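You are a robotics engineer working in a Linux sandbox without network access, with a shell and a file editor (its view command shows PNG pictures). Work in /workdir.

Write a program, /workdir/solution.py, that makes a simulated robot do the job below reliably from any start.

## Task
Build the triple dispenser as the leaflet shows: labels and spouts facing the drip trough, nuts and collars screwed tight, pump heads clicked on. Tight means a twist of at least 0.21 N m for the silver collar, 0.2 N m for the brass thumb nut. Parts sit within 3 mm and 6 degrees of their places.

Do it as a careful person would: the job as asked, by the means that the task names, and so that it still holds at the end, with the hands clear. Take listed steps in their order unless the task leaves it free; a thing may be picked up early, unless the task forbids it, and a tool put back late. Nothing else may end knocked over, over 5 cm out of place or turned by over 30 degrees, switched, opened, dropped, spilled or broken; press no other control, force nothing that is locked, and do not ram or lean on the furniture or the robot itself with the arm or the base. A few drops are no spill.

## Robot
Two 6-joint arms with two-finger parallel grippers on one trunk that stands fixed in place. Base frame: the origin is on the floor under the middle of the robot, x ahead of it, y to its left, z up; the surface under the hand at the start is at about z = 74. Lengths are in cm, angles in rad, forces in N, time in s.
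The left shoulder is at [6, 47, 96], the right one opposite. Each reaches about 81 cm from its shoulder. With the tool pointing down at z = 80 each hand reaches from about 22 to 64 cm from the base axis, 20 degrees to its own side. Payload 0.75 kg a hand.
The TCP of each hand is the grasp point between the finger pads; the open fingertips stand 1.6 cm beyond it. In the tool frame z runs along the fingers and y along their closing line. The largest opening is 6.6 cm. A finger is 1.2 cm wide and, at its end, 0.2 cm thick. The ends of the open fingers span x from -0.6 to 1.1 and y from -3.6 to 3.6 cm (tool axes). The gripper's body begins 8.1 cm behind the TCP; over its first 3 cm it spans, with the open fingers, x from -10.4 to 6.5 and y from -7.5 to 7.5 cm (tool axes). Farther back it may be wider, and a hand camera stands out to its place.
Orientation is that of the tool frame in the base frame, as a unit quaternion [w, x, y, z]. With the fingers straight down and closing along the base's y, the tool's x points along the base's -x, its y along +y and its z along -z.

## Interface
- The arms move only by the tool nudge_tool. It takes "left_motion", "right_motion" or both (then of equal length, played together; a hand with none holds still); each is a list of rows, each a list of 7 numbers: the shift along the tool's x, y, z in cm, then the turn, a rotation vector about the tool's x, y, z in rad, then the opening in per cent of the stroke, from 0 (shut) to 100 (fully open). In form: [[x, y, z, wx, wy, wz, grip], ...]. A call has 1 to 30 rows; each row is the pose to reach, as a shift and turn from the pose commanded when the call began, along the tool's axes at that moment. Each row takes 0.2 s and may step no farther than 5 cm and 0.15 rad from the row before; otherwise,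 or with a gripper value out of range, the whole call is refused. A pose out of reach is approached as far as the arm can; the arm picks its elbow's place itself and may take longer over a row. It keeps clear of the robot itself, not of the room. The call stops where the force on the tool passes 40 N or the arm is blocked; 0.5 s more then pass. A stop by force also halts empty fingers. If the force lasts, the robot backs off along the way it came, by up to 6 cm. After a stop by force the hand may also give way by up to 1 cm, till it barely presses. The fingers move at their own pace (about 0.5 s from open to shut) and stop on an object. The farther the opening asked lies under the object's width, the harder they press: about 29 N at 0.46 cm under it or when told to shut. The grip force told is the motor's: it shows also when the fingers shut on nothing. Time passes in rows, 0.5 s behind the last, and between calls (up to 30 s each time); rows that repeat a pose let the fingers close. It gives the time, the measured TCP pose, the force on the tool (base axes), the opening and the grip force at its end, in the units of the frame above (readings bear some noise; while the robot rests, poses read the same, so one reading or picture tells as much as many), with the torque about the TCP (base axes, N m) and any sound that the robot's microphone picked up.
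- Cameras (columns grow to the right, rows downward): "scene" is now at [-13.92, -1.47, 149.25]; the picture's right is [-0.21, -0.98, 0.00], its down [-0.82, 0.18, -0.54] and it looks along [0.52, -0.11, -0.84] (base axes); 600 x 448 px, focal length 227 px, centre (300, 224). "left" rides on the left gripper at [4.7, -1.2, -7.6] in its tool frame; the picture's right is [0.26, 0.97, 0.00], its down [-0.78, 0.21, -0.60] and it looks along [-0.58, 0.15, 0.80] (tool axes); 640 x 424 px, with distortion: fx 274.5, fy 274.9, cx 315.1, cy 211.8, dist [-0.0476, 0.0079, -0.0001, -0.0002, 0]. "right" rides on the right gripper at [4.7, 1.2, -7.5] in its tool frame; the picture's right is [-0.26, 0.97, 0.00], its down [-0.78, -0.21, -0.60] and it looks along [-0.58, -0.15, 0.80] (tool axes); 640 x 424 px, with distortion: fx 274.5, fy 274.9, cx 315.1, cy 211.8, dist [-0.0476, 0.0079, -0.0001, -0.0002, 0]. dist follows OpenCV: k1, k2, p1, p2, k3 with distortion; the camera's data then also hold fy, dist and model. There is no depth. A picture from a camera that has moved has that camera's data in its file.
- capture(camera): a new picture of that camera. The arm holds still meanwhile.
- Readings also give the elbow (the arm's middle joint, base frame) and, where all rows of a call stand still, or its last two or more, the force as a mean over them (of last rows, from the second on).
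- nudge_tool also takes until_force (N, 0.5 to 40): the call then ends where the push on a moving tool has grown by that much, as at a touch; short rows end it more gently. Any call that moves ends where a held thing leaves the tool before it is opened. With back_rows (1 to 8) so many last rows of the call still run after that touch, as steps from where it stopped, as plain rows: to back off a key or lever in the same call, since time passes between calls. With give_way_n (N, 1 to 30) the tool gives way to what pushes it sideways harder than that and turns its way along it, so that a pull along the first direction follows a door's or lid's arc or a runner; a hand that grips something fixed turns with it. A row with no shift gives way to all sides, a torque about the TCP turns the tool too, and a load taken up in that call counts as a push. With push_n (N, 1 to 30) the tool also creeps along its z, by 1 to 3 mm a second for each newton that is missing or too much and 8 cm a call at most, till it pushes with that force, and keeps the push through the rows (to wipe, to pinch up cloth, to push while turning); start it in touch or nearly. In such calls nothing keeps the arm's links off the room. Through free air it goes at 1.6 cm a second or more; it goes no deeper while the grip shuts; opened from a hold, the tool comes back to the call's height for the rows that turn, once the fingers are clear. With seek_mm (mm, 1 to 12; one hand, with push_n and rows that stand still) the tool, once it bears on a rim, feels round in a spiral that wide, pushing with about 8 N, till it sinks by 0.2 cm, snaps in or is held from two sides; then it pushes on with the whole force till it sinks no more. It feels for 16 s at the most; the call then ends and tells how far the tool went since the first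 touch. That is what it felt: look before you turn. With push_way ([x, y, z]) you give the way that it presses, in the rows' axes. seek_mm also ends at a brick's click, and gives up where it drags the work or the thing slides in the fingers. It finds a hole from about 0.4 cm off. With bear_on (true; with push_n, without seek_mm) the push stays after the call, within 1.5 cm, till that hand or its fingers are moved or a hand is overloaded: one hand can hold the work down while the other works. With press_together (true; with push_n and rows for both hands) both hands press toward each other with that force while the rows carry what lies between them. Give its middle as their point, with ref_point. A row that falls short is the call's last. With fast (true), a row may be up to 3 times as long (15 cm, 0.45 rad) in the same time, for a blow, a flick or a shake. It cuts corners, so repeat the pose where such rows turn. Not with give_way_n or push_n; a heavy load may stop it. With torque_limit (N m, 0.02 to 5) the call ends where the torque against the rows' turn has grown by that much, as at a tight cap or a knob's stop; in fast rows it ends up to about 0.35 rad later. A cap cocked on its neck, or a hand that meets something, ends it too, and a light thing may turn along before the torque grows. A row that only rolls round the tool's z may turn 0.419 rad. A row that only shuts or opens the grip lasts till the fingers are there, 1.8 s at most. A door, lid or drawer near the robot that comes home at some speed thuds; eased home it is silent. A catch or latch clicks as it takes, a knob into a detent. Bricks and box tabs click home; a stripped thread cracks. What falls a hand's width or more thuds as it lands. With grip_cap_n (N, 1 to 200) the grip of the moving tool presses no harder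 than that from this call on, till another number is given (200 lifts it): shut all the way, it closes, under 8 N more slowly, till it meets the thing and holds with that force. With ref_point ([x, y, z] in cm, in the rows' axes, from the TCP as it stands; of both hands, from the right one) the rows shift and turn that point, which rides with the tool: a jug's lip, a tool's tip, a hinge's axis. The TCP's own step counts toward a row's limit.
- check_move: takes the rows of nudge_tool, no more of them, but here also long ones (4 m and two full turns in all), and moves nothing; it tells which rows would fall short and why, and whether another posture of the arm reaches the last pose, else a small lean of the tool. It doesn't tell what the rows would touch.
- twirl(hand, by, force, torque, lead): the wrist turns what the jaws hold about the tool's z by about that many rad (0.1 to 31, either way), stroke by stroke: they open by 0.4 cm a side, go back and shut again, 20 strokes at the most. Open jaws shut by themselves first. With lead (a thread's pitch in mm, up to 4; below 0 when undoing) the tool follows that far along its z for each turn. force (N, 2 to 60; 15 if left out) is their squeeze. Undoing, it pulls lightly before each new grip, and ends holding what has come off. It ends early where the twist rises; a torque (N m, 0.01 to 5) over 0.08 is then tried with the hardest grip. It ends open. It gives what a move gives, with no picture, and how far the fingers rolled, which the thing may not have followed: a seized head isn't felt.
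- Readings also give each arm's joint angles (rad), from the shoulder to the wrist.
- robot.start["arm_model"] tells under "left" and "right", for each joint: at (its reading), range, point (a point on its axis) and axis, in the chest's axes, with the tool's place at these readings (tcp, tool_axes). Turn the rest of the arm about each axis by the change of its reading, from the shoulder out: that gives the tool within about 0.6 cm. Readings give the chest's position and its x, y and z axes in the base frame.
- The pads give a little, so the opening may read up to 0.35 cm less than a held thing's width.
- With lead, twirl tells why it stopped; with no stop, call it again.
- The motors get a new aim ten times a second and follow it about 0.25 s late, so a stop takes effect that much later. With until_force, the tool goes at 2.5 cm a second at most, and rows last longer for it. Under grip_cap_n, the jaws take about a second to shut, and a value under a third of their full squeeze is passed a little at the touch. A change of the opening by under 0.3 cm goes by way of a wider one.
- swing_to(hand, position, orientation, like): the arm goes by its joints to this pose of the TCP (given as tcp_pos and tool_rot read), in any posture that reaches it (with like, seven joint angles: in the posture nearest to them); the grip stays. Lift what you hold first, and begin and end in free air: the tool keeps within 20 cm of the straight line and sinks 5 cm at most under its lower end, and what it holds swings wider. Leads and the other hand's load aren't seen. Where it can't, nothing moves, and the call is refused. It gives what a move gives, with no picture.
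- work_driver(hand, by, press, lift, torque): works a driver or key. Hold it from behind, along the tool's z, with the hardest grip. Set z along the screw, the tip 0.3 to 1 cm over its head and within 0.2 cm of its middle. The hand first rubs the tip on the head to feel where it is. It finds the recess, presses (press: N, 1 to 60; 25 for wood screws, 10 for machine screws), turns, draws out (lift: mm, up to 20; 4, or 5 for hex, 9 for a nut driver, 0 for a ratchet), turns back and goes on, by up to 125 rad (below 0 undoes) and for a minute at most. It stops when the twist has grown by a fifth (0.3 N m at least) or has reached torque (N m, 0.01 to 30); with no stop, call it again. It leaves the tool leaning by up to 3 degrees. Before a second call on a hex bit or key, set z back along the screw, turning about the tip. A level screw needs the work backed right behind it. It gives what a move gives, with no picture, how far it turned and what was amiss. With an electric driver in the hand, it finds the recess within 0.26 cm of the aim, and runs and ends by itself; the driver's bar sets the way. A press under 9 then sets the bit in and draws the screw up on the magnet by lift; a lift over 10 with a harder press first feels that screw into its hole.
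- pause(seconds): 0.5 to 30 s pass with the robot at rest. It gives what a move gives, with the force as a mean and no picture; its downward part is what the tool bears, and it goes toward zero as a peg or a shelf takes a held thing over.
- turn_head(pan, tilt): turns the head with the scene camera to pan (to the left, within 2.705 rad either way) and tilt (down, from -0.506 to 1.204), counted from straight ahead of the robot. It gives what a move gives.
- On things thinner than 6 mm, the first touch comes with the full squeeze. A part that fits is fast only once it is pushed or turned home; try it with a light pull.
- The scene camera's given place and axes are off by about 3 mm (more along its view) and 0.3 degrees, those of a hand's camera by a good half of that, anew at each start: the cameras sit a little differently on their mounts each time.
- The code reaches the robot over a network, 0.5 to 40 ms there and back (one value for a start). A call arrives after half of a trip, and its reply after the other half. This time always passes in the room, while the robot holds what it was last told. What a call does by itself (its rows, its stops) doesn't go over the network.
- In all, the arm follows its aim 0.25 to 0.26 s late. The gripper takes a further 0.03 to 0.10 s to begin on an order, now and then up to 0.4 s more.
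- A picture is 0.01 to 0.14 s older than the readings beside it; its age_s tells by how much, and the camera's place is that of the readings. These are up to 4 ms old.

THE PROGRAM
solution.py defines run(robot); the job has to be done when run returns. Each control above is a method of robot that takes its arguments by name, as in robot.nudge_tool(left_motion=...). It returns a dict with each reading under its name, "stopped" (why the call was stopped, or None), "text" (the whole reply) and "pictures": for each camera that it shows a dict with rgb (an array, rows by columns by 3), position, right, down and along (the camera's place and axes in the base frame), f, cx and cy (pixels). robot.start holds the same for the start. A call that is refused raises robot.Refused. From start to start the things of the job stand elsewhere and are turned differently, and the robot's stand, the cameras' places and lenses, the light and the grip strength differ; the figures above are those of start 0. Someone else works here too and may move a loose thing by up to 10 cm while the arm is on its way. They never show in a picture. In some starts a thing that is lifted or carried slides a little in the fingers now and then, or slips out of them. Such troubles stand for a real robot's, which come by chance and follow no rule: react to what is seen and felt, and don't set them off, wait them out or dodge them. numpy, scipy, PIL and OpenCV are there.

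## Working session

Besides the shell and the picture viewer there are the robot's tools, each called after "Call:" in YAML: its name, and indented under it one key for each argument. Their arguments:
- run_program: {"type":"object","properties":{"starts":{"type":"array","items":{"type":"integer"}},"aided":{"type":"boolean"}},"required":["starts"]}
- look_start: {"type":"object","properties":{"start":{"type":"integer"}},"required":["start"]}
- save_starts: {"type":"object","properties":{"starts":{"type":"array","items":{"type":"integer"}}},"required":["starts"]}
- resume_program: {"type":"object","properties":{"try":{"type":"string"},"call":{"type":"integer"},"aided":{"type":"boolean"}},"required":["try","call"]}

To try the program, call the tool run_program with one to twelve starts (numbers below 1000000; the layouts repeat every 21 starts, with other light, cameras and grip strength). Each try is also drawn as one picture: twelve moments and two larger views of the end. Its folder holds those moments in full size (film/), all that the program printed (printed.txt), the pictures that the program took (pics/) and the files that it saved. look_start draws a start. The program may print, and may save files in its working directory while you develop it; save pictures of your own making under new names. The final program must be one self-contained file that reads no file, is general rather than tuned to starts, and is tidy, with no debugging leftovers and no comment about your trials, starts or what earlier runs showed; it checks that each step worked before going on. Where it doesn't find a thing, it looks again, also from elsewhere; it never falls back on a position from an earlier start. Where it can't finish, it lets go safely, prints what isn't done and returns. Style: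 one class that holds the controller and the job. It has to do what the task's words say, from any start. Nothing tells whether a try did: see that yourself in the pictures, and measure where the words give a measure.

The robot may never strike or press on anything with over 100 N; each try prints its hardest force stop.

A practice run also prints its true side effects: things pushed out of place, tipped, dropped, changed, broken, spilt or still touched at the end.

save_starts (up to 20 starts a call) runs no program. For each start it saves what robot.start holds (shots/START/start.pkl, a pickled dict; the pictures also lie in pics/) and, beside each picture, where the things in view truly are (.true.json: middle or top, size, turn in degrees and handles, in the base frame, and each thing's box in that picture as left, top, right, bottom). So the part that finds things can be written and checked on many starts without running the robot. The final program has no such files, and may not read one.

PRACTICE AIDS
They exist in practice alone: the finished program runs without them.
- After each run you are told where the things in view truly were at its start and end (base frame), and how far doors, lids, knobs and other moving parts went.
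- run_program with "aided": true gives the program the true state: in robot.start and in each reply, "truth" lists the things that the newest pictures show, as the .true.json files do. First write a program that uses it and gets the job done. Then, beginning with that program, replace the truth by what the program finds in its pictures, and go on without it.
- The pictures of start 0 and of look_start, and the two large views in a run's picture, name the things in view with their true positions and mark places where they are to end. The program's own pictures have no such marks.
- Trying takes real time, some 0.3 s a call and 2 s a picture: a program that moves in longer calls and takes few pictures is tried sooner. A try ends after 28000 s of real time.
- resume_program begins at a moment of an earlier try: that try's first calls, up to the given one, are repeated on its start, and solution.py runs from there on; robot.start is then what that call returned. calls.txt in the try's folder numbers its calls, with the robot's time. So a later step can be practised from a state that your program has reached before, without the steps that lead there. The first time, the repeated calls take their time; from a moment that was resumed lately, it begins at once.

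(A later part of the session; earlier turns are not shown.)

```bash
cd /workdir && cat src/f_world.py src/g_find.py
```

```text
# ------------------------------------------------------------------ the gripper's shape

def finger_hulls(width):
    """Blade and knuckle of both fingers as hulls of points, in the tool's frame."""
    blade = [(x, y, 1.58 - d) for d in (0, 4.5) for x in (-0.17 - 0.357 * d, 0.8 + 0.205 * d)
             for y in (0.098 * d, 0.24 + 0.424 * d)]
    side = [(1.8 + 0.97 * np.cos(a), -4.52 + 0.97 * np.sin(a)) for a in np.arange(12) * np.pi / 6]
    knuckle = [(x, y, z) for x, z in side + [(-1.78, -2.9), (-2.5, -5.5), (1.42, -7.2)] for y in (0.58, 2.75)]
    return [(np.array(hull) + (0, width / 2, 0)) * (1, sign, 1) for hull in (blade, knuckle) for sign in (1, -1)]


def finger_edges(width):
    shape = Shape()
    for sign in (1, -1):
        y = width / 2
        shape.line((-0.237, sign * (y + 0.02), 1.375), (-1.237, sign * (y + 0.294), -1.425), pitch=0.2)
        shape.line((0.843, sign * (y + 0.324), 1.375), (1.253, sign * (y + 1.172), -0.625), pitch=0.15)
        shape.line((0, sign * y, 1.575), (0.65, sign * y, 1.575), pitch=0.08)
    return shape


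GRIPPER = Shape().filler(-3, 3, -8.5, 8.5, -11.5, -6.5).filler(-11.8, 7.2, -3.2, 3.2, -15, -7).round(0, 0, 4.5, -24, -11)
FINGERS = Shape().filler(-2.5, 2.8, -6.1, 6.1, -7, -2).filler(-1.5, 1.5, -4.8, 4.8, -2, TIP)
SWEPT = Shape().round(0, 0, 11, -24, -7).round(0, 0, 5.5, -7, TIP)
LINK = Shape().round(0, 0, 5.5, -5, 35)


class Reading:
    """What one arm's motors tell."""

    def __init__(self, hand, reply):
        w, x, y, z = reply[hand + "_tool_rot"]
        self.pose = pose(reply[hand + "_tcp_pos"], Rotation.from_quat([x, y, z, w]).as_matrix())
        coarse, fine = joints_of(hand, reply[hand + "_joint angles"]), joints_for(hand, self.pose)
        self.joints = fine if fine is not None and np.abs(fine - coarse).max() < 0.1 else coarse
        self.width = reply[hand + "_grip_width"]
        self.force = np.array(reply[hand + "_ft_force"], float)


# ------------------------------------------------------------------ where things are

HANDS = ("left", "right")
JOINT_ERROR = np.array([0.03, 0.025, 0.03, 0.05, 0.04, 0.045])
OTHER_ERROR = np.r_[[0.2] * 3, [0.005] * 3, [0.005] * 9, [0.00012] * 9]
DRIFT = np.r_[[0.07] * 3, [0.003] * 3]
STANDING = (0.5, 0.5, 0.01, 0.001, 0.001, 0.05)
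SEATED = (0.08, 0.08, 0.03, 0.004, 0.004, 0.015)


class Part:
    """A thing, at a pose on its parent: the table (None), another part, or a hand's name."""

    def __init__(self, kind, slot):
        self.kind, self.name, self.shape, self.slot = kind, kind.name, kind.shape, slot
        self.parent, self.local = None, np.eye(4)
        self.faces = np.zeros(4)
        self.fitted, self.grip = False, None


def carry(rot, origin, pivot):
    """Takes a step along the axes rot about origin to the base's axes and another pivot."""
    out = np.zeros((6, 6))
    out[:3, :3] = out[3:, 3:] = rot
    out[:3, 3:] = np.cross(rot.T, pivot - origin).T
    return out


class World:
    """A Kalman filter over the parts' poses, the cameras' mounts and the errors of the arms' readings."""

    def __init__(self):
        self.parts, self.readings, self.table, self.steps = [], {}, None, {}
        self.mean, self.cov = np.zeros(0), np.zeros((0, 0))
        self.error = {hand: self.new_slot(np.r_[JOINT_ERROR, OTHER_ERROR, DRIFT]) for hand in HANDS}
        for hand, slot in self.error.items():
            shift = jacobian(hand, joints_for(hand, pose((42, 0.45 * SHOULDER[hand][1], 90), DOWN)))[:3]
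            joints = slice(slot.start, slot.start + 6)
            self.cov[joints, joints] = np.linalg.inv(np.diag(JOINT_ERROR ** -2) + shift.T @ shift / 0.5 ** 2)
        self.mount = {hand: self.new_slot([0.15] * 3 + [0.003] * 3) for hand in HANDS}
        self.mount["scene"] = self.new_slot([0.3, 0.3, 0.5] + [0.005] * 3)

    def new_slot(self, spread):
        start = len(self.mean)
        self.mean = np.r_[self.mean, np.zeros(len(spread))]
        self.cov = np.pad(self.cov, (0, len(spread)))
        self.cov[start:, start:] = np.diag(np.square(spread))
        return slice(start, len(self.mean))

    def add(self, kind, T, parent=None, spread=STANDING):
        part = Part(kind, self.new_slot(np.zeros(6)))
        self.parts.append(part)
        self.put(part, T, parent, spread)
        return part

    def from_edge(self, spots):
        """How far spots (x, y) lie inside the table's edge."""
        middle = self.table.mean(0)
        halves = (self.table[1:3] - self.table[:2]) / 2
        return np.minimum(*(norm(half) - np.abs((spots - middle) @ half) / norm(half) for half in halves))

    def named(self, name):
        return [part for part in self.parts if part.name == name]

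    def family(self, part):
        """The part and all that rides on it."""
        return [part] + [kin for child in self.parts if child.parent is part for kin in self.family(child)]

    def put(self, part, T, parent=None, spread=STANDING):
        """Forgets where a part was; it is now at the base pose T, riding on parent."""
        part.parent, part.local = parent, inv(self.frame(parent)) @ T
        self.mean[part.slot] = 0
        self.cov[part.slot, :] = self.cov[:, part.slot] = 0
        self.loosen(part, spread)

    def loosen(self, part, spread, about=None):
        """Allows for a move of the part along and about the axes of a pose (else the base's axes at the part)."""
        here, rot = self.place(part)[:3, 3], self.frame(part.parent)[:3, :3]
        about = pose(here) if about is None else about
        mix = carry(rot.T, 0 * here, 0 * here) @ carry(about[:3, :3], about[:3, 3], here) * spread
        self.cov[part.slot, part.slot] += mix @ mix.T

    def note(self, hand, reading):
        """Takes an arm's new reading; the part of its error that is bound to the posture fades."""
        if hand in self.readings:
            moved = gap(self.readings[hand].pose, reading.pose)
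            kept = np.exp(-norm(moved[:3]) / 30 - norm(moved[3:]) / 1.5)
            drift = slice(self.error[hand].stop - 6, self.error[hand].stop)
            self.mean[drift] *= kept
            self.cov[drift, :] *= kept
            self.cov[:, drift] *= kept
            self.cov[drift, drift] += np.diag((1 - kept ** 2) * DRIFT ** 2)
        self.readings[hand] = reading

    @staticmethod
    def error_basis(hand, T):
        """The tool's step for each error of the arm other than its joints' offsets."""
        away = T[:3, 3] - (42, 0.45 * SHOULDER[hand][1], 85)
        return np.hstack([np.eye(6), np.kron(np.eye(6), away), np.eye(6)])

    def misread(self, hand, T, joints):
        """The step from a pose as read, at these joints, to the true one."""
        error = self.mean[self.error[hand]]
        key = hand, T.tobytes(), error.tobytes()
        if key not in self.steps:
            if len(self.steps) > 200:
                self.steps.clear()
            self.steps[key] = gap(tool_at(hand, joints), tool_at(hand, joints + error[:6])) + self.error_basis(hand, T) @ error[6:]
        return self.steps[key]

    def tool(self, hand):
        """The tool's true pose."""
        now = self.readings[hand]
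        return stepped(now.pose, self.misread(hand, now.pose, now.joints))

    def load(self, hand):
        return next((part for part in self.parts if part.parent == hand), None)

    def arm(self, hand):
        """Shapes and poses of an arm's fingers, gripper, forearm, upper arm and load."""
        q, tool, part = self.readings[hand].joints, self.tool(hand), self.load(hand)
        upper = pose(SHOULDER[hand], turn((0, 0, q[0])) @ turn((0, q[1] + CRANK, 0)))
        fore = upper @ pose(UPPER * UP, turn((0, q[2] - CRANK, 0)))
        return [(FINGERS, tool), (GRIPPER, tool), (LINK, fore), (LINK, upper)] + ([(part.shape, self.place(part))] if part else [])

    def as_read(self, hand, T):
        """What the arm will read when the tool truly is at T."""
        error = self.mean[self.error[hand]]
        joints = joints_for(hand, within_reach(hand, stepped(T, -self.error_basis(hand, T) @ error[6:])))
        return tool_at(hand, joints - error[:6])

    def frame(self, parent):
        if parent is None:
            return np.eye(4)
        return self.tool(parent) if parent in HANDS else self.place(parent)

    def place(self, part):
        """The part's pose in the base frame."""
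        return self.frame(part.parent) @ stepped(part.local, self.mean[part.slot])

    def sway(self, body, pivot):
        """The step of a part or tool about a pivot for each change of the filter's state."""
        out = np.zeros((6, len(self.mean)))
        while isinstance(body, Part):
            out[:, body.slot] = carry(self.frame(body.parent)[:3, :3], self.place(body)[:3, 3], pivot)
            body = body.parent
        if body is not None:
            now = self.readings[body]
            slopes = np.hstack([jacobian(body, now.joints), self.error_basis(body, now.pose)])
            out[:, self.error[body]] = carry(np.eye(3), now.pose[:3, 3], pivot) @ slopes
        return out

    def aim(self, view):
        """Gives the view its true pose; returns the camera's step for each change of the state."""
        slot = self.mount[view.camera]
        if view.camera == "scene":
            view.T, rot, out = stepped(view.given, self.mean[slot]), np.eye(3), self.sway(None, None)
        else:
            if self.readings[view.camera] is not view.reading:
                self.note(view.camera, view.reading)
            tool = self.tool(view.camera)
            view.T, rot = tool @ stepped(inv(view.reading.pose) @ view.given, self.mean[slot]), tool[:3, :3]
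            out = self.sway(view.camera, view.T[:3, 3])
        out[:, slot] = carry(rot, np.zeros(3), np.zeros(3))
        return out

    def view(self, picture, camera):
        """The picture as a view, with the arms masked."""
        view = View(picture, camera, self.readings.get(camera))
        self.aim(view)
        for hand in HANDS:
            now = self.readings[hand]
            if hand == camera:
                for hull in finger_hulls(now.width):
                    view.cover(view.free, apply(self.tool(hand), hull), 0, 3)
            else:
                for hull in finger_hulls(now.width):
                    view.cover(view.free, apply(self.tool(hand), hull * (1.1, 1.05, 1) + (0, 0, 0.2)), 0, 1)
                for shape, T in self.arm(hand)[1:4]:
                    for corners in shape.corners:
                        view.cover(view.free, apply(T, corners), 0)
        return view

    def blockers(self, view, part=None, T=None, shape=None):
        """The other parts that may hide some of a part, or of a shape at T."""
        def cone(shape, T):
            corners = apply(T, shape.corners.reshape(-1, 3)) - view.T[:3, 3]
            rays = corners / np.linalg.norm(corners, axis=1, keepdims=True)
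            middle = rays.mean(0) / norm(rays.mean(0))
            return middle, np.arccos(np.clip((rays @ middle).min(), -1, 1))

        way, width = cone(shape or part.shape, self.place(part) if T is None else T)
        others = [(other.shape, self.place(other)) for other in self.parts if other is not part]
        cones = [cone(*other) for other in others]
        return [other for other, (axis, half) in zip(others, cones) if way @ axis > np.cos(min(width + half, 3))]

    def learn_mount(self, picture, hand):
        """Finds how the camera sits on the gripper from the edges of the open fingers."""
        view = View(picture, hand, self.readings[hand])
        given, step = inv(view.reading.pose) @ view.given, np.zeros(6)
        prior = np.diag(np.r_[[0.15] * 3, [0.003] * 3] ** -2)
        for reach in (14, 10, 7, 4, 3, 2):
            view.T = stepped(given, step)
            points, pixels, normals, weights = outline(view, finger_edges(view.reading.width), np.eye(4))
            offsets, clear = view.nearest_edges(pixels, normals, reach)
            sides = np.array([view.sample(view.level, pixels + (offsets + k)[:, None] * normals) for k in (-3, 3)])
            weights = 0.3 * clear * (sides.max(0) > 1.4 * sides.min(0)) / (1 + (offsets / (0.5 * reach)) ** 2) ** 2
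            slope = -pull(view, points, normals, view.T[:3, 3])
            known = slope.T @ (slope * weights[:, None]) + prior
            step = step + np.linalg.solve(known, slope.T @ (weights * offsets) - prior @ step)
        slot = self.mount[hand]
        self.mean[slot], self.cov[slot, slot] = step, np.linalg.inv(known)

    def register(self, view, parts, span=0.05):
        """Hints for parts that all seem shifted because the camera is turned by up to span."""
        self.aim(view)
        eye, step = view.T[:3, 3], np.zeros(6)
        for cell, count in ((0.007, int(span / 0.007)), (0.0035, 3)):
            edges = {part: outline(view, part.shape, stepped(self.place(part), step, eye)) for part in parts}
            parts = [part for part in parts if edges[part][3].sum() > 5]
            if not parts:
                return []
            turns = [(np.r_[0, 0, 0, axis * cell * gain], count // fewer)
                     for axis, gain, fewer in zip(view.T[:3, :3].T, (1, 1, 2), (1, 1, 3))]
            score, more = match(view, [np.concatenate(e) for e in zip(*(edges[part] for part in parts))], turns, eye)
            step = step + more
        return [(part, stepped(self.place(part), step, eye)) for part in parts] if score > 0.3 else []

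    def observe(self, view, parts, hints=()):
        """Fits the edges of the parts to the view; hints are (part, pose at which it seems to be).

        Gives for each part in view the share of its edges that were found and their weight.
        """
        camera = self.aim(view)
        start = self.mean.copy()
        if hints:
            terms = []
            for part, seems in hints:
                T = self.place(part)
                points, _, normals, weights = outline(view, part.shape, seems)
                slope = pull(view, points, normals, view.T[:3, 3])
                offsets = slope @ carry(np.eye(3), T[:3, 3], view.T[:3, 3]) @ gap(T, seems)
                terms.append((self.sway(part, view.T[:3, 3]) - camera, slope, offsets, weights * 20 / (weights.sum() + 20)))
            self.weigh(terms, start)
        edges, found, terms = {}, {}, []
        for turn_no, limit in enumerate((6, 4, 3, 2, 1.6)):
            camera, eye, terms = self.aim(view), view.T[:3, 3], []
            for part in parts:
                T = self.place(part)
                if turn_no in (0, 2):
                    points, _, normals, weights = outline(view, part.shape, T)
                    if weights.sum() >= 3:
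                        points, _, normals, weights = outline(view, part.shape, T, self.blockers(view, part))
                    some = slice(None, None, 1 + len(points) // 250)
                    edges[part] = apply(inv(T), points[some]), normals[some], weights[some] * some.step
                local, normals, weights = edges[part]
                if weights.sum() < 3:
                    continue
                points = apply(T, local)
                slope, sway = pull(view, points, normals, eye), self.sway(part, eye) - camera
                scale = view.focal[0] / norm(points.mean(0) - eye)
                doubt = np.sqrt(np.median(((slope @ (sway @ self.cov @ sway.T)) * slope).sum(1)))
                reach = float(np.clip(2.5 * doubt, 1.6, limit * max(1, scale / 16)))
                offsets, clear = view.nearest_edges(view.project(points), normals, reach)
                good = weights * clear / (1 + (offsets / (0.55 * reach)) ** 2) ** 2
                found[part] = good.sum() / weights.sum(), weights.sum()
                if found[part][0] > (0.1 if turn_no < 3 else 0.25):
                    noise = 0.35 ** 2 + (0.015 * scale) ** 2
                    terms.append((sway, slope, offsets, good / noise * 25 / (good.sum() + 25)))
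            gain = self.weigh(terms, start)
        if terms:
            self.cov = self.cov - gain
            self.cov = (self.cov + self.cov.T) / 2
        for part in self.parts:
            part.local = stepped(part.local, self.mean[part.slot])
            self.mean[part.slot] = 0
        self.aim(view)
        return found

    def read_labels(self, view):
        """Gathers for each side of each bottle how much it looks like the label, against the plain band under it."""
        self.aim(view)
        across, up = (axis.ravel() for axis in np.meshgrid(np.linspace(-1.3, 1.3, 5), (1.0, 1.7, 3.6, 4.4, 5.2, 6.0, 6.8)))
        for part in self.parts:
            if part.name not in BOTTLES:
                continue
            for side, T in enumerate(spins(self.place(part), 4)):
                points = apply(T, np.c_[across, np.full(across.size, -2.62), up])
                way = view.T[:3, 3] - points.mean(0)
                facing = -T[:3, 1] @ way / norm(way)
                shown = view.shows(view.project(points)) & (apply(inv(view.T), points)[:, 2] > 2)
                if facing < 0.2 or not shown.any():
                    continue
                for shape, at in self.blockers(view, part):
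                    shown &= ~shape.hides(apply(inv(at), view.T[:3, 3]), apply(inv(at), points), -0.2)
                blue = view.sample(view.tint, view.project(points)) @ (0, -1, 1)
                patch, band = blue[shown & (up > 2)], blue[shown & (up < 2)]
                if len(patch) > 7 and len(band) > 2:
                    lighter = np.median(patch) - np.median(band)
                    label = -0.15 - lighter if part.kind.paint == "white" else lighter - 0.42
                    part.faces[side] += np.clip(label / 0.25, -1, 1) * min(facing * shown.mean() * view.focal[0] / norm(way) / 2, 1)

    def weigh(self, terms, start):
        """One step of the filter from the state start; gives what it would take off the covariance."""
        if not terms:
            self.mean = start.copy()
            return None
        sway = np.vstack([term[0] for term in terms])
        known = block_diag(*(slope.T @ (slope * weights[:, None]) for _, slope, _, weights in terms))
        push = np.concatenate([slope.T @ (weights * offsets) for _, slope, offsets, weights in terms])
        spread = self.cov @ sway.T
        gain = np.linalg.solve((np.eye(len(known)) + known @ sway @ spread).T, spread.T).T
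        self.mean = start + gain @ (push + known @ sway @ (self.mean - start))
        return gain @ known @ spread.T


# ------------------------------------------------------------------ finding things

CELL = 0.35
SURE = {"conditioner": 0.08, "head": 0.26, "nut": 0.25, "trough": 0.25, "bar": 0.27, "grid": 0.2, "collar": 0.19}
WHOLE_TABLE = (16, 84, -66, 66)


def table_outline(view):
    """The corners of the table top, from a view of all of it."""
    image = (painted("table", view.tint) > 0.5).astype(np.uint8) * view.free
    count, labels = cv2.connectedComponents(cv2.morphologyEx(image, cv2.MORPH_OPEN, np.ones((3, 3))))
    top = labels == 1 + np.bincount(labels.ravel(), minlength=count + 1)[1:].argmax()
    spots = view.on_level(np.argwhere(top)[::3, ::-1], TABLE)[:, :2]
    return cv2.boxPoints(cv2.minAreaRect(spots.astype(np.float32)))


def stencil(kind, rest, level):
    """The cut through a resting shape at a level, less a band around it, on the search grid."""
    half = int((np.linalg.norm(apply(rest, kind.shape.corners)[..., :2], axis=-1).max() + 1.5) / CELL)
    x, y = np.meshgrid(*[np.arange(-half, half + 1) * CELL] * 2, indexing="ij")
    inside = kind.shape.distance(apply(inv(rest), np.c_[x.ravel(), y.ravel(), np.full(x.size, level)])).reshape(x.shape) < 0.03
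    away = ndimage.distance_transform_edt(~inside) * CELL
    band = (away > 0.4) & (away < 1.3)
    return (inside / max(inside.sum(), 1) - band / band.sum()).astype(np.float32)


class Search:
    """Looks for kinds of things in several views at once, leaving out what is known."""

    def __init__(self, world, views, area=WHOLE_TABLE, without=()):
        self.world, self.views = world, views
        self.x, self.y = np.meshgrid(np.arange(area[0], area[1], CELL), np.arange(area[2], area[3], CELL), indexing="ij")
        self.roofs = [np.zeros(view.free.shape, np.float32) for view in views]
        self.known = []
        self.inside = world.from_edge(np.stack([self.x, self.y], -1))
        for part in world.parts:
            if part not in without:
                self.leave_out(part.shape, world.place(part))

    def leave_out(self, shape, T):
        self.known.append((shape, T))
        for view, roof in zip(self.views, self.roofs):
            own = np.zeros_like(roof)
            for corners in sorted(apply(T, shape.corners), key=lambda c: c[:, 2].max()):
                view.cover(own, corners, float(corners[:, 2].max()), 1)
            np.maximum(roof, own, out=roof)

    def paint_map(self, paint, level):
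        """How much of a paint the views show at each cell of a level over the table."""
        size = self.x.shape[::-1]
        few = [cv2.resize(axis, (size[0] // 8 + 2, size[1] // 8 + 2), interpolation=cv2.INTER_LINEAR) for axis in (self.x, self.y)]
        cells = np.c_[few[0].ravel(), few[1].ravel(), np.full(few[0].size, TABLE + level)]
        total, weight = np.zeros(self.x.shape, np.float32), np.float32(0.05)
        for view, roof in zip(self.views, self.roofs):
            local = apply(inv(view.T), cells)
            sharp = np.minimum(view.focal[0] / np.maximum(local[:, 2], 1) / 8, 1.5) * (local[:, 2] > 2)
            pixels, sharp = (cv2.resize(values.astype(np.float32).reshape(few[0].shape + (-1,)), size)
                             for values in (view.pixels(local), sharp))
            clear = sharp * view.sample(view.free, pixels) * (view.sample(roof, pixels) < TABLE + level - 0.6)
            total, weight = total + clear * painted(paint, view.sample(view.tint, pixels)), weight + clear
        return (total / weight * (self.inside > 0.5)).astype(np.float32)

    def candidates(self, kind, rest, levels, count):
        """The likeliest poses by colour alone, and the step between the turns that were tried."""
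        maps = [self.paint_map(kind.paint, level) for level in levels]
        stencils = [stencil(kind, rest, level) for level in levels]
        first, last = kind.turns if rest[2, 2] > 0.9 else (0, 2 * np.pi)
        step = np.clip(3.5 / (len(stencils[0]) * CELL), 0.1, 0.26)
        best, yaws = np.full(self.x.shape, -1, np.float32), np.zeros(self.x.shape)
        for yaw in np.arange(first, last + 0.01, step):
            score = 0
            for image, cut in zip(maps, stencils):
                spin = cv2.getRotationMatrix2D((len(cut) // 2,) * 2, np.degrees(yaw), 1)
                score = score + cv2.filter2D(image, -1, cv2.warpAffine(cut, spin, cut.shape), borderType=cv2.BORDER_CONSTANT)
            yaws[score > best] = yaw
            best = np.maximum(best, score)
        best = best / len(levels) * (self.inside > 1.2)
        peaks = np.argwhere((best == ndimage.maximum_filter(best, 9)) & (best > 0.08))
        peaks = sorted(map(tuple, peaks), key=lambda p: -best[p])[:count]
        return [(best[p], standing(self.x[p], self.y[p], yaws[p]) @ rest) for p in peaks], step

    def confirm(self, kind, T, twist):
        """The edge contrast that the best views show for a thing near T, and where they show it."""
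        seen = [outline(view, kind.shape, T)[3].sum() * view.focal[0] / norm(T[:3, 3] - view.T[:3, 3]) for view in self.views]
        scores, steps, weights = [], [], []
        for k in np.argsort(seen)[::-1][:4]:
            view = self.views[k]
            if seen[k] > 0.2 * max(seen):
                edges = outline(view, kind.shape, T, self.known)
                score, at = slide(view, kind, T, 1.0, twist, edges)
                scores.append(score)
                steps.append(gap(T, at))
                weights.append(edges[3].sum() * view.focal[0] / norm(T[:3, 3] - view.T[:3, 3]) + 1e-6)
        if not scores:
            return 0.0, T
        return np.average(scores, weights=weights), stepped(T, np.average(steps, 0, weights * (np.array(scores) + 0.01) ** 4))

    def find(self, kind, count=1, rest=None, levels=None):
        """Likely (score, pose) of a kind, best first; a score over 1 is that of a thing that is there."""
        rest = np.eye(4) if rest is None else rest
        candidates, step = self.candidates(kind, rest, levels or kind.levels, count + 3)
        scored = []
        for colour, T in candidates:
            if colour < 0.35 * candidates[min(count, len(candidates)) - 1][0]:
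                continue
            ways = [stepped(T, np.r_[0, 0, 0, 0, 0, np.radians(yaw)]) for yaw in kind.doubts]
            edge, T = max((self.confirm(kind, way, step) for way in ways), key=lambda c: c[0])
            scored.append((np.sqrt(colour) * edge ** 2 / SURE.get(kind.name, 0.17), T))
        chosen = []
        for entry in sorted(scored, key=lambda c: -c[0]):
            if all(norm(gap(entry[1], other[1])[:3]) > 2.0 for other in chosen):
                chosen.append(entry)
        return chosen
```

```bash
cd /workdir && cat src/h_plan.py src/i_ctrl.py
```

```text
# ------------------------------------------------------------------ planning

REACH, HOVER = 60.1, 3.5


@lru_cache(64)
def gripper_balls(width):
    """The gripper as balls (x, y, z, radius) in the tool's frame."""
    finger = [(1.8, y, -4.5, 1.1) for y in (1.3, 2.1)]
    for d in (0.14, 0.7, 1.4, 2.2, 3.1, 4.2, 5.5, 7.0):
        r = 0.12 + 0.163 * d
        finger += [(x, 0.098 * d + r, TIP - d, r) for x in np.linspace(r - 0.17 - 0.357 * d, 0.8 + 0.205 * d - r, 3)]
    finger = np.array(finger) + (0, width / 2, 0, 0)
    rail = [(x, y, -8.8, 1.5) for x in (-0.8, 0.8) for y in np.linspace(-6.4, 6.4, 7)]
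    camera = [(5.3, y, z, 1.35) for y in (-2.3, 0, 2.3) for z in (-8.4, -11)]
    housing = [(x, y, -10.9, 1.6) for x in (-9.4, -6.5, -3.5) for y in (-1.2, 1.2)] + [(-8.5, 0, -12.5, 2.6)]
    wrist = [(0, 0, z, 4) for z in (-13, -17, -21)]
    return np.vstack([finger, finger * (1, -1, 1, 1), rail, camera, housing, wrist])


class Room:
    """What stands in the way of one arm."""

    def __init__(self, world, hand, without=(), extra=()):
        self.hand = hand
        self.things = [(part.shape, inv(world.place(part))) for part in world.parts
                       if part not in without and part.parent not in HANDS]
        self.things += [(shape, inv(T)) for shape, T in extra]

    def distance(self, points, radii=0.0, table=True, enough=3.0):
        """How far the balls are from the nearest thing, up to enough."""
        radii = np.broadcast_to(radii, len(points))
        out = np.minimum(points[:, 2] - radii - TABLE if table else np.full(len(points), enough), enough)
        for shape, back in self.things:
            local = apply(back, points)
            near = np.flatnonzero(np.maximum(shape.box[0] - local, local - shape.box[1]).max(1) < radii + enough)
            if len(near):
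                out[near] = np.minimum(out[near], shape.distance(local[near]) - radii[near])
        return out

    def clearance(self, tools, width, load=None, table=True):
        """For each tool pose the room around the fingertips or the load, and around the rest of the arm."""
        balls = gripper_balls(width)
        if load is not None:
            balls = np.vstack([balls, np.c_[load, np.zeros(len(load))]])
        is_tip = np.r_[(balls[:, 2] > -1.0) | (balls[:, 3] == 0), [False] * 4]
        points = []
        for T in tools:
            q = joints_for(self.hand, T)
            fore = turn((0, 0, q[0])) @ turn((0, q[1] + q[2], 0))[:, 2]
            points += [apply(T, balls[:, :3]), wrist_of(T) - np.outer((5, 10, 15, 20), fore)]
        radii = np.tile(np.r_[balls[:, 3], [4] * 4], len(tools))
        room = self.distance(np.vstack(points), radii, table).reshape(len(tools), -1)
        return room[:, is_tip].min(1), room[:, ~is_tip].min(1)


def strain(hand, T, limit=REACH):
    """How awkward a tool pose is for the arm; infinite where it is not reached."""
    q = posture(hand, T)
    span = norm(wrist_of(T) - SHOULDER[hand])
    if q is None or span > limit:
        return np.inf
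    return 0.12 * max(span - 57.5, 0) ** 2 + 2 * max(0.6 - q[4], 0) + 0.5 * max(abs(q[5]) - 2.2, 0) + 0.1 * np.abs(q[[3, 5]]).sum()


def routes(hand, start, goal):
    """Ways from one tool pose to another, the lowest first: up, across and down."""
    relative = Rotation.from_matrix(goal[:3, :3] @ start[:3, :3].T).as_quat()
    twist = wrap(2 * np.arctan2(relative[2], relative[3]))
    rest = turn_of(turn((0, 0, -twist)) @ goal[:3, :3] @ start[:3, :3].T)
    begin, end = wrist_of(start), wrist_of(goal)

    def raised(wrist, level):
        out = np.r_[wrist[:2], max(wrist[2], level)] - SHOULDER[hand]
        out[:2] *= min(1, np.sqrt(max(norm(wrist - SHOULDER[hand]), 59) ** 2 - out[2] ** 2) / norm(out[:2]))
        return out + SHOULDER[hand]

    for level in (0, *np.arange(min(begin[2], end[2]) + 3, 138, 3.0)):
        for spin in (twist, twist - np.sign(twist + 1e-9) * 2 * np.pi):
            keys = np.array([begin, raised(begin, level), raised(end, level), end])
            lengths = np.linalg.norm(np.diff(keys, axis=0), axis=1) + 1e-6
            lengths[1] = max(lengths[1], 25 * (abs(spin) + norm(rest)))
            marks = np.r_[0, np.cumsum(lengths)]
            tools, last = [], None
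            for at in np.linspace(0, marks[-1], 2 + int(marks[-1] / 1.6)):
                share = np.clip((at - marks[1]) / lengths[1], 0, 1)
                rot = turn((0, 0, share * spin)) @ turn(share * rest) @ start[:3, :3]
                T = pose(np.array([np.interp(at, marks, keys[:, k]) for k in range(3)]) + HAND * rot[:, 2], rot)
                q = joints_for(hand, T)
                if q is None or q[4] < 0.12 or abs(q[5]) > 3.02 or (last is not None and np.abs(q - last).max() > 0.6):
                    break
                tools.append(T)
                last = q
            else:
                yield tools
                break


def pitch_cost(pitch):
    return (pitch / 25) ** 2 + abs(pitch) / 40


def reach_cost(hand, points, most=56):
    """For each point the least cost of pitching the tool, by most degrees at the most, so that it gets there."""
    pitch = np.arange(0, most + 1, 7)[:, None]
    off = points - SHOULDER[hand]
    span = np.hypot(np.hypot(*off[:, :2].T) - HAND * np.sin(np.radians(pitch)), off[:, 2] + HAND * np.cos(np.radians(pitch)))
    return np.where(span > REACH, np.inf, pitch_cost(pitch) + 0.12 * np.maximum(span - 57.5, 0) ** 2).min(0)


class Hold:
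    """One hand's grasp of a part: the grip, and the tool's pose in the part's frame."""

    def __init__(self, hand, grip, tool, pitch, lean):
        self.hand, self.grip, self.tool, self.wrist, self.pitch = hand, grip, tool, wrist_of(tool), abs(pitch)
        self.cost = grip.cost + pitch_cost(pitch) + 8 * abs(lean)


@cache
def holds_of(kind):
    return [Hold(hand, grip, grip.tool(way, np.radians(pitch), lean), pitch, lean) for grip in kind.grips
            for way in grip.ways for lean in grip.leans for hand in HANDS for pitch in range(-56, 57, 7)]


class Seat:
    """A part's place on another part.

    catches are the heights over it at which the part may catch on its way down. A part with a thread
    of some pitch comes to rest at the height where that begins.
    """

    def __init__(self, parent, spot, catches, thread=0.0, pitch=0.0):
        self.parent, self.local, self.catches, self.thread, self.pitch = parent, pose(spot), catches, thread, pitch


class Station:
    """Where a part is picked up or set down: poses of which any will do, and the straight rise over them."""

    def __init__(self, world, part, poses, rise=HOVER, picking=False):
        self.part, self.poses, self.rise, self.picking = part, np.array(poses), rise, picking
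        self.rooms = {hand: Room(world, hand, world.family(part)) for hand in HANDS}
        self.known = {}

    def bounds(self, hold):
        """For each pose a lower bound of the hold's cost, from the reach alone."""
        wrists = self.poses[:, :3, :3] @ hold.wrist + self.poses[:, :3, 3] - SHOULDER[hold.hand]
        span = np.maximum(np.linalg.norm(wrists, axis=1), np.linalg.norm(wrists + self.rise * UP, axis=1))
        return np.where(span > REACH, np.inf, 0.12 * np.maximum(span - 57.5, 0) ** 2)

    def best(self, hold):
        """The hold's least cost here, and the pose that has it."""
        if hold not in self.known:
            tools = self.poses @ hold.tool
            strains = [strain(hold.hand, T) if bound < np.inf else bound for T, bound in zip(tools, self.bounds(hold))]
            self.known[hold] = cheapest(zip(strains, self.poses), lambda T: self.cost(hold, T))
        return self.known[hold]

    def cost(self, hold, T):
        tools = [shifted(T @ hold.tool, UP * up) for up in np.linspace(0, self.rise, 3)]
        cost = max(strain(hold.hand, tool) for tool in tools)
        if cost == np.inf or abs(joints_for(hold.hand, tools[0])[5] - joints_for(hold.hand, tools[2])[5]) > 1:
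            return np.inf
        opening = hold.grip.opening if self.picking else hold.grip.loose
        balls = gripper_balls(opening)
        low = apply(tools[0], balls[:, :3])[:, 2] - balls[:, 3] - TABLE
        is_body = balls[:, 2] < -1.0
        own = self.part.shape.distance(apply(hold.tool, balls[is_body, :3])) - balls[is_body, 3]
        if low.min() < min(hold.grip.floor, 0) - 0.2 or low[is_body].min() < 0.3 or own.min() < -0.05:
            return np.inf
        tips, body = (room.min() for room in self.rooms[hold.hand].clearance(tools, opening, table=False))
        if tips < -0.02 or body < 0.3:
            return np.inf
        return cost + 0.5 * max(1.5 - min(body, low[is_body].min()), 0) ** 2 + 2 * max(0.25 - tips, 0)


def cheapest(options, cost):
    """The least cost and its option; options are (lower bound of the cost, option)."""
    best, chosen = np.inf, None
    for bound, option in sorted(options, key=lambda o: o[0]):
        if bound >= best - 0.05:
            break
        value = cost(option)
        if value < best:
            best, chosen = value, option
    return best, chosen


def best_hold(holds, stations, limit=np.inf):
    """The least cost of a hold that serves at all the stations, and that hold."""
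    def cost(hold):
        total = hold.cost
        for station in stations:
            total += station.best(hold)[0] if total < np.inf else 0
        return total

    bounds = [hold.cost + sum(station.bounds(hold).min() for station in stations) for hold in holds]
    return cheapest([option for option in zip(bounds, holds) if option[0] < limit], cost)


def free_spots(world, part, keep_out=()):
    """Poses on the table at which a part could be put by, and how much room each leaves around it."""
    x, y = np.meshgrid(np.arange(10.0, 85), np.arange(-75.0, 76), indexing="ij")
    room = Room(world, None, world.family(part), keep_out)
    free = room.distance(np.c_[x.ravel(), y.ravel(), np.full(x.size, TABLE + 1)], table=False, enough=9).reshape(x.shape)
    free = np.minimum(free, world.from_edge(np.stack([x, y], -1)) + 0.5)
    spots = np.mgrid[25:65:2.5, -58:59:2.5].reshape(2, -1).T
    corners = part.shape.corners.reshape(-1, 3)
    if part.kind.alike == 2:
        yaws, margin = np.arange(8) * np.pi / 8, corners[:, 1].max()
        spine = np.outer(np.linspace(-1, 1, 13), (corners[:, 0].max() - margin / 2, 0, 0))
    else:
        yaws, margin, spine = [0.0], np.hypot(*corners[:, :2].T).max(), np.zeros((1, 3))
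    out = []
    for yaw in yaws:
        cells = spots[:, None] + apply(standing(0, 0, yaw), spine)[:, :2] - (x[0, 0], y[0, 0])
        around = ndimage.map_coordinates(free, cells.transpose(2, 0, 1), order=1).min(1) - margin
        out += [(standing(*spot, yaw), left) for spot, left in zip(spots, around) if left > 1.5]
    return out


# ------------------------------------------------------------------ the controller and the job

class Trouble(Exception):
    """A step did not work."""


def pitched(x, y, z, pitch=0.0, yaw=0.0):
    """A tool pose with the fingers down, pitched forward and then turned."""
    return pose((x, y, z), turn((0, 0, yaw)) @ turn((0, -pitch, 0)) @ DOWN)


def parked(hand):
    return pitched(27, 51 * side_of(hand), 106, 0.0, -0.26 * side_of(hand))


SWEEP = ((27, 18, -0.1), (50, 21, 0.0), (52, 43, 0.0), (39, 45, -0.1), (27, 43, -0.1))
SMALLEST = np.array([0.0015, 0.003, 0.003, 0.0012, 0.0012, 0.002])
TOUCH, ROLL = 6.0, 2.75


class Builder:
    """Moves the arms, keeps track of the parts and builds the dispenser."""

    def __init__(self, robot):
        self.robot, self.world = robot, World()
        self.aim, self.grip, self.view = {}, {hand: 100.0 for hand in HANDS}, None
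        self.learned = {hand: np.zeros((2, 6)) for hand in HANDS}
        self.adrift, self.lost = set(HANDS), []
        self.take(robot.start)

    # -------------------------------------------------------------- talking to the robot

    def take(self, reply):
        for hand in HANDS:
            self.world.note(hand, Reading(hand, reply))
        return reply

    def joints(self, hand):
        return self.world.readings[hand].joints

    def lead(self, hand, q, way):
        """How far the command has to lead joints at q that move this way (+1, -1) or rest (0)."""
        steady, friction = lag_of(q)
        forth, back = self.learned[hand]
        return steady + (forth + back) / 2 + way * np.maximum(friction + (forth - back) / 2, 0)

    def anchor(self, hand):
        """Makes the commanded pose exactly known again, in free air."""
        q = self.joints(hand)
        q = np.clip(q + self.lead(hand, q, 0), LOWEST - 0.05, HIGHEST + 0.05)
        T = tool_at(hand, q)
        like = np.insert(q * (-1, 1, 1, -1, 1, -1) if hand == "left" else q, 2, 0.0)
        try:
            self.take(self.robot.swing_to(hand=hand, position=T[:3, 3].tolist(), like=like.tolist(),
                                          orientation=np.roll(Rotation.from_matrix(T[:3, :3]).as_quat(), 1).tolist()))
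            self.aim[hand] = T
            self.adrift.discard(hand)
        except self.robot.Refused:
            self.aim.setdefault(hand, self.world.readings[hand].pose)

    def send(self, hand, steps, aim, **options):
        """Plays steps that end at the pose aim; notices a lost load and a stop that was not asked for."""
        rows = [[*map(float, step), self.grip[hand]] for step in steps]
        reply = self.take(self.robot.nudge_tool(**{hand + "_motion": rows}, **options))
        stopped, part = reply["stopped"] or "", self.world.load(hand)
        self.aim[hand] = self.world.readings[hand].pose if stopped else aim
        if stopped:
            self.adrift.add(hand)
        if part is not None and ("left the tool" in stopped or self.world.readings[hand].width < part.grip.width - 0.55):
            self.lose(part)
            raise Trouble(f"the {part.name} slipped from the fingers")
        if stopped and not options:
            raise Trouble(f"the {hand} arm was {stopped}")
        return reply

    def play(self, hand, aims, **options):
        """Commands the poses one after the other, with more rows where a step is too long."""
        poses, last = [], self.aim[hand]
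        for T in aims:
            step = gap(last, T)
            count = int(max(norm(step[:3]) / 4.8, norm(step[3:]) / 0.14)) + 1
            poses += [stepped(last, step * (k + 1) / count) for k in range(count)]
            last = T
        for first in range(0, len(poses), 30):
            some, back = poses[first:first + 30], inv(self.aim[hand])
            reply = self.send(hand, [gap(np.eye(4), back @ T) for T in some], some[-1], **options)
            if reply["stopped"]:
                break
        return reply

    def roll(self, hand, to, pace=0.41, **options):
        """Turns the last joint alone toward an angle, by pace a row."""
        angle = np.clip(to - self.joints(hand)[5], -29.9 * pace, 29.9 * pace)
        angles = np.linspace(0, angle, int(abs(angle) / pace) + 2)[1:]
        return self.send(hand, [(0, 0, 0, 0, 0, a) for a in angles], self.aim[hand] @ pose(rot=turn((0, 0, angle))), **options)

    def relax(self, hand):
        """Takes the push off the tool where it stands."""
        self.drive(hand, [self.joints(hand)])

    def set_grip(self, hand, width):
        self.grip[hand] = float(np.clip(100 * width / OPEN, 0, 100))
        self.play(hand, [self.aim[hand]] * 3)
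        return self.world.readings[hand].width

    def capture(self, camera):
        return self.world.view(self.robot.capture(camera=camera)["pictures"][camera], camera)

    def lose(self, part):
        """Notes that a part has to be sought."""
        self.world.put(part, self.world.place(part))
        if part not in self.lost:
            self.lost.append(part)

    # -------------------------------------------------------------- moving

    def drive(self, hand, targets, learn=True, **options):
        """Takes the joints through the targets, leading each by its sag and friction."""
        q, aims, ways = self.joints(hand), [], np.zeros(6)
        for target in targets:
            moves = np.abs(target - q) > SMALLEST
            ways = np.where(moves, np.sign(target - q), ways)
            q = np.where(moves, target, q)
            command = q + self.lead(hand, q, ways)
            command[2] = max(command[2], CRANK + 0.08)
            aims.append(tool_at(hand, command))
        reply = self.play(hand, aims, **options)
        if learn and not reply["stopped"]:
            short = np.clip(q - self.joints(hand), -0.01, 0.01) * (0.4, 0.5, 0.5, 0.25, 0.25, 0.25)
            for row, way in enumerate((1, -1)):
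                self.learned[hand][row] = np.clip(self.learned[hand][row] + short * (ways == way), -0.02, 0.02)
        return reply

    def follow(self, hand, tools, speed, learn=True, **options):
        """Moves the tool through true poses, easing in and out; speed in cm a row."""
        reads = [self.world.readings[hand].pose] + [self.world.as_read(hand, T) for T in tools]
        steps = [gap(a, b) for a, b in zip(reads, reads[1:])]
        marks = np.r_[0, np.cumsum([max(norm(s[:3]), 30 * norm(s[3:]), 1e-6) for s in steps])]
        ramp_rows = 3 if speed > 1 else 1
        count = int(np.ceil(marks[-1] / speed)) + ramp_rows - 1
        pace = np.minimum(np.minimum(np.arange(1, count + 1), np.arange(count, 0, -1) * 0.7) / ramp_rows, 1)
        targets = []
        for at in np.cumsum(pace) / pace.sum() * marks[-1]:
            k = min(np.searchsorted(marks, at - 1e-9) - 1, len(steps) - 1)
            T = stepped(reads[k], steps[k] * (at - marks[k]) / (marks[k + 1] - marks[k]))
            targets.append(joints_for(hand, within_reach(hand, T)))
        return self.drive(hand, targets, learn, **options)

    def route(self, hand, goal):
        """The lowest way to a true pose that keeps clear of everything, and how much room it lacks."""
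        part = self.world.load(hand)
        load = None if part is None else apply(part.local, part.shape.skin)
        width = max(self.world.readings[hand].width, self.grip[hand] * OPEN / 100)
        room, best = Room(self.world, hand), (np.inf, None)
        arm = Room(self.world, hand, self.world.parts, self.world.arm(other(hand)))
        for tools in routes(hand, within_reach(hand, self.world.tool(hand)), goal):
            free = np.minimum(*room.clearance(tools, width, load))
            steps = np.arange(len(tools))
            wanted = np.minimum(np.minimum(free[0] - 0.2 + 0.5 * steps, free[-1] - 0.2 + 0.5 * steps[::-1]), 2.3)
            apart = np.minimum(*arm.clearance(tools, width, load, False))
            lack = max((wanted - free).max(), 4 * (min(apart[0] - 0.2, 2.8) - apart.min()))
            best = min(best, (lack, tools), key=lambda option: option[0])
            if lack <= 0:
                break
        return best

    def travel(self, hand, goal):
        """Takes the tool to a true pose; the other arm is parked if it is in the way."""
        if hand in self.adrift:
            self.anchor(hand)
        lack, tools = self.route(hand, goal)
        if lack > 0 and side_of(hand) * self.world.tool(other(hand))[1, 3] > -44:
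            self.park(other(hand))
            lack, tools = self.route(hand, goal)
        if lack > 1.5:
            raise Trouble(f"the {hand} arm has no free way")
        self.follow(hand, tools[1:], 3.6)

    def park(self, hand):
        lack, tools = self.route(hand, parked(hand))
        if lack > 3:
            raise Trouble(f"the {hand} arm has no free way back")
        self.follow(hand, tools[1:], 3.6)

    def rise(self, hand, height=HOVER, speed=0.8):
        """Lifts the tool straight up."""
        now = self.world.tool(hand)
        self.follow(hand, [shifted(now, UP * up) for up in np.linspace(0, height, 5)[1:]], speed)

    def trim(self, hand, goal, point, within=0.07):
        """Brings a point of the tool over its place at the goal pose, and turns the tool right, by the wrist."""
        for _ in range(4):
            now, q = self.world.tool(hand), self.joints(hand)
            miss = np.r_[(apply(goal, point) - apply(now, point))[:2], gap(now, goal)[5]]
            if norm(miss[:2]) < within and abs(miss[2]) < max(0.007, within / 12):
                break
            change = np.linalg.solve(jacobian(hand, q, apply(tool_at(hand, q), point))[[0, 1, 5], 3:], miss)
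            change = np.r_[0, 0, 0, np.clip(change, -0.05, 0.05)]
            run_up = -0.008 * np.sign(change) * (np.abs(change) > SMALLEST) * (np.abs(change) < 0.007)
            self.drive(hand, [q + run_up] * 2 * bool(run_up.any()) + [q + change])

    def settle(self, hand, goal, point, within=0.07):
        """Brings the tool to a goal close by, exactly over it and about at its height."""
        for _ in range(2):
            miss = gap(self.world.tool(hand), goal)
            if abs(miss[2]) < 0.2 and norm(miss[3:5]) < 0.025 and norm(miss[:2]) < 0.4:
                break
            if self.follow(hand, [goal], 0.4, until_force=TOUCH + 2)["stopped"]:
                break
        self.trim(hand, goal, point, within)
```

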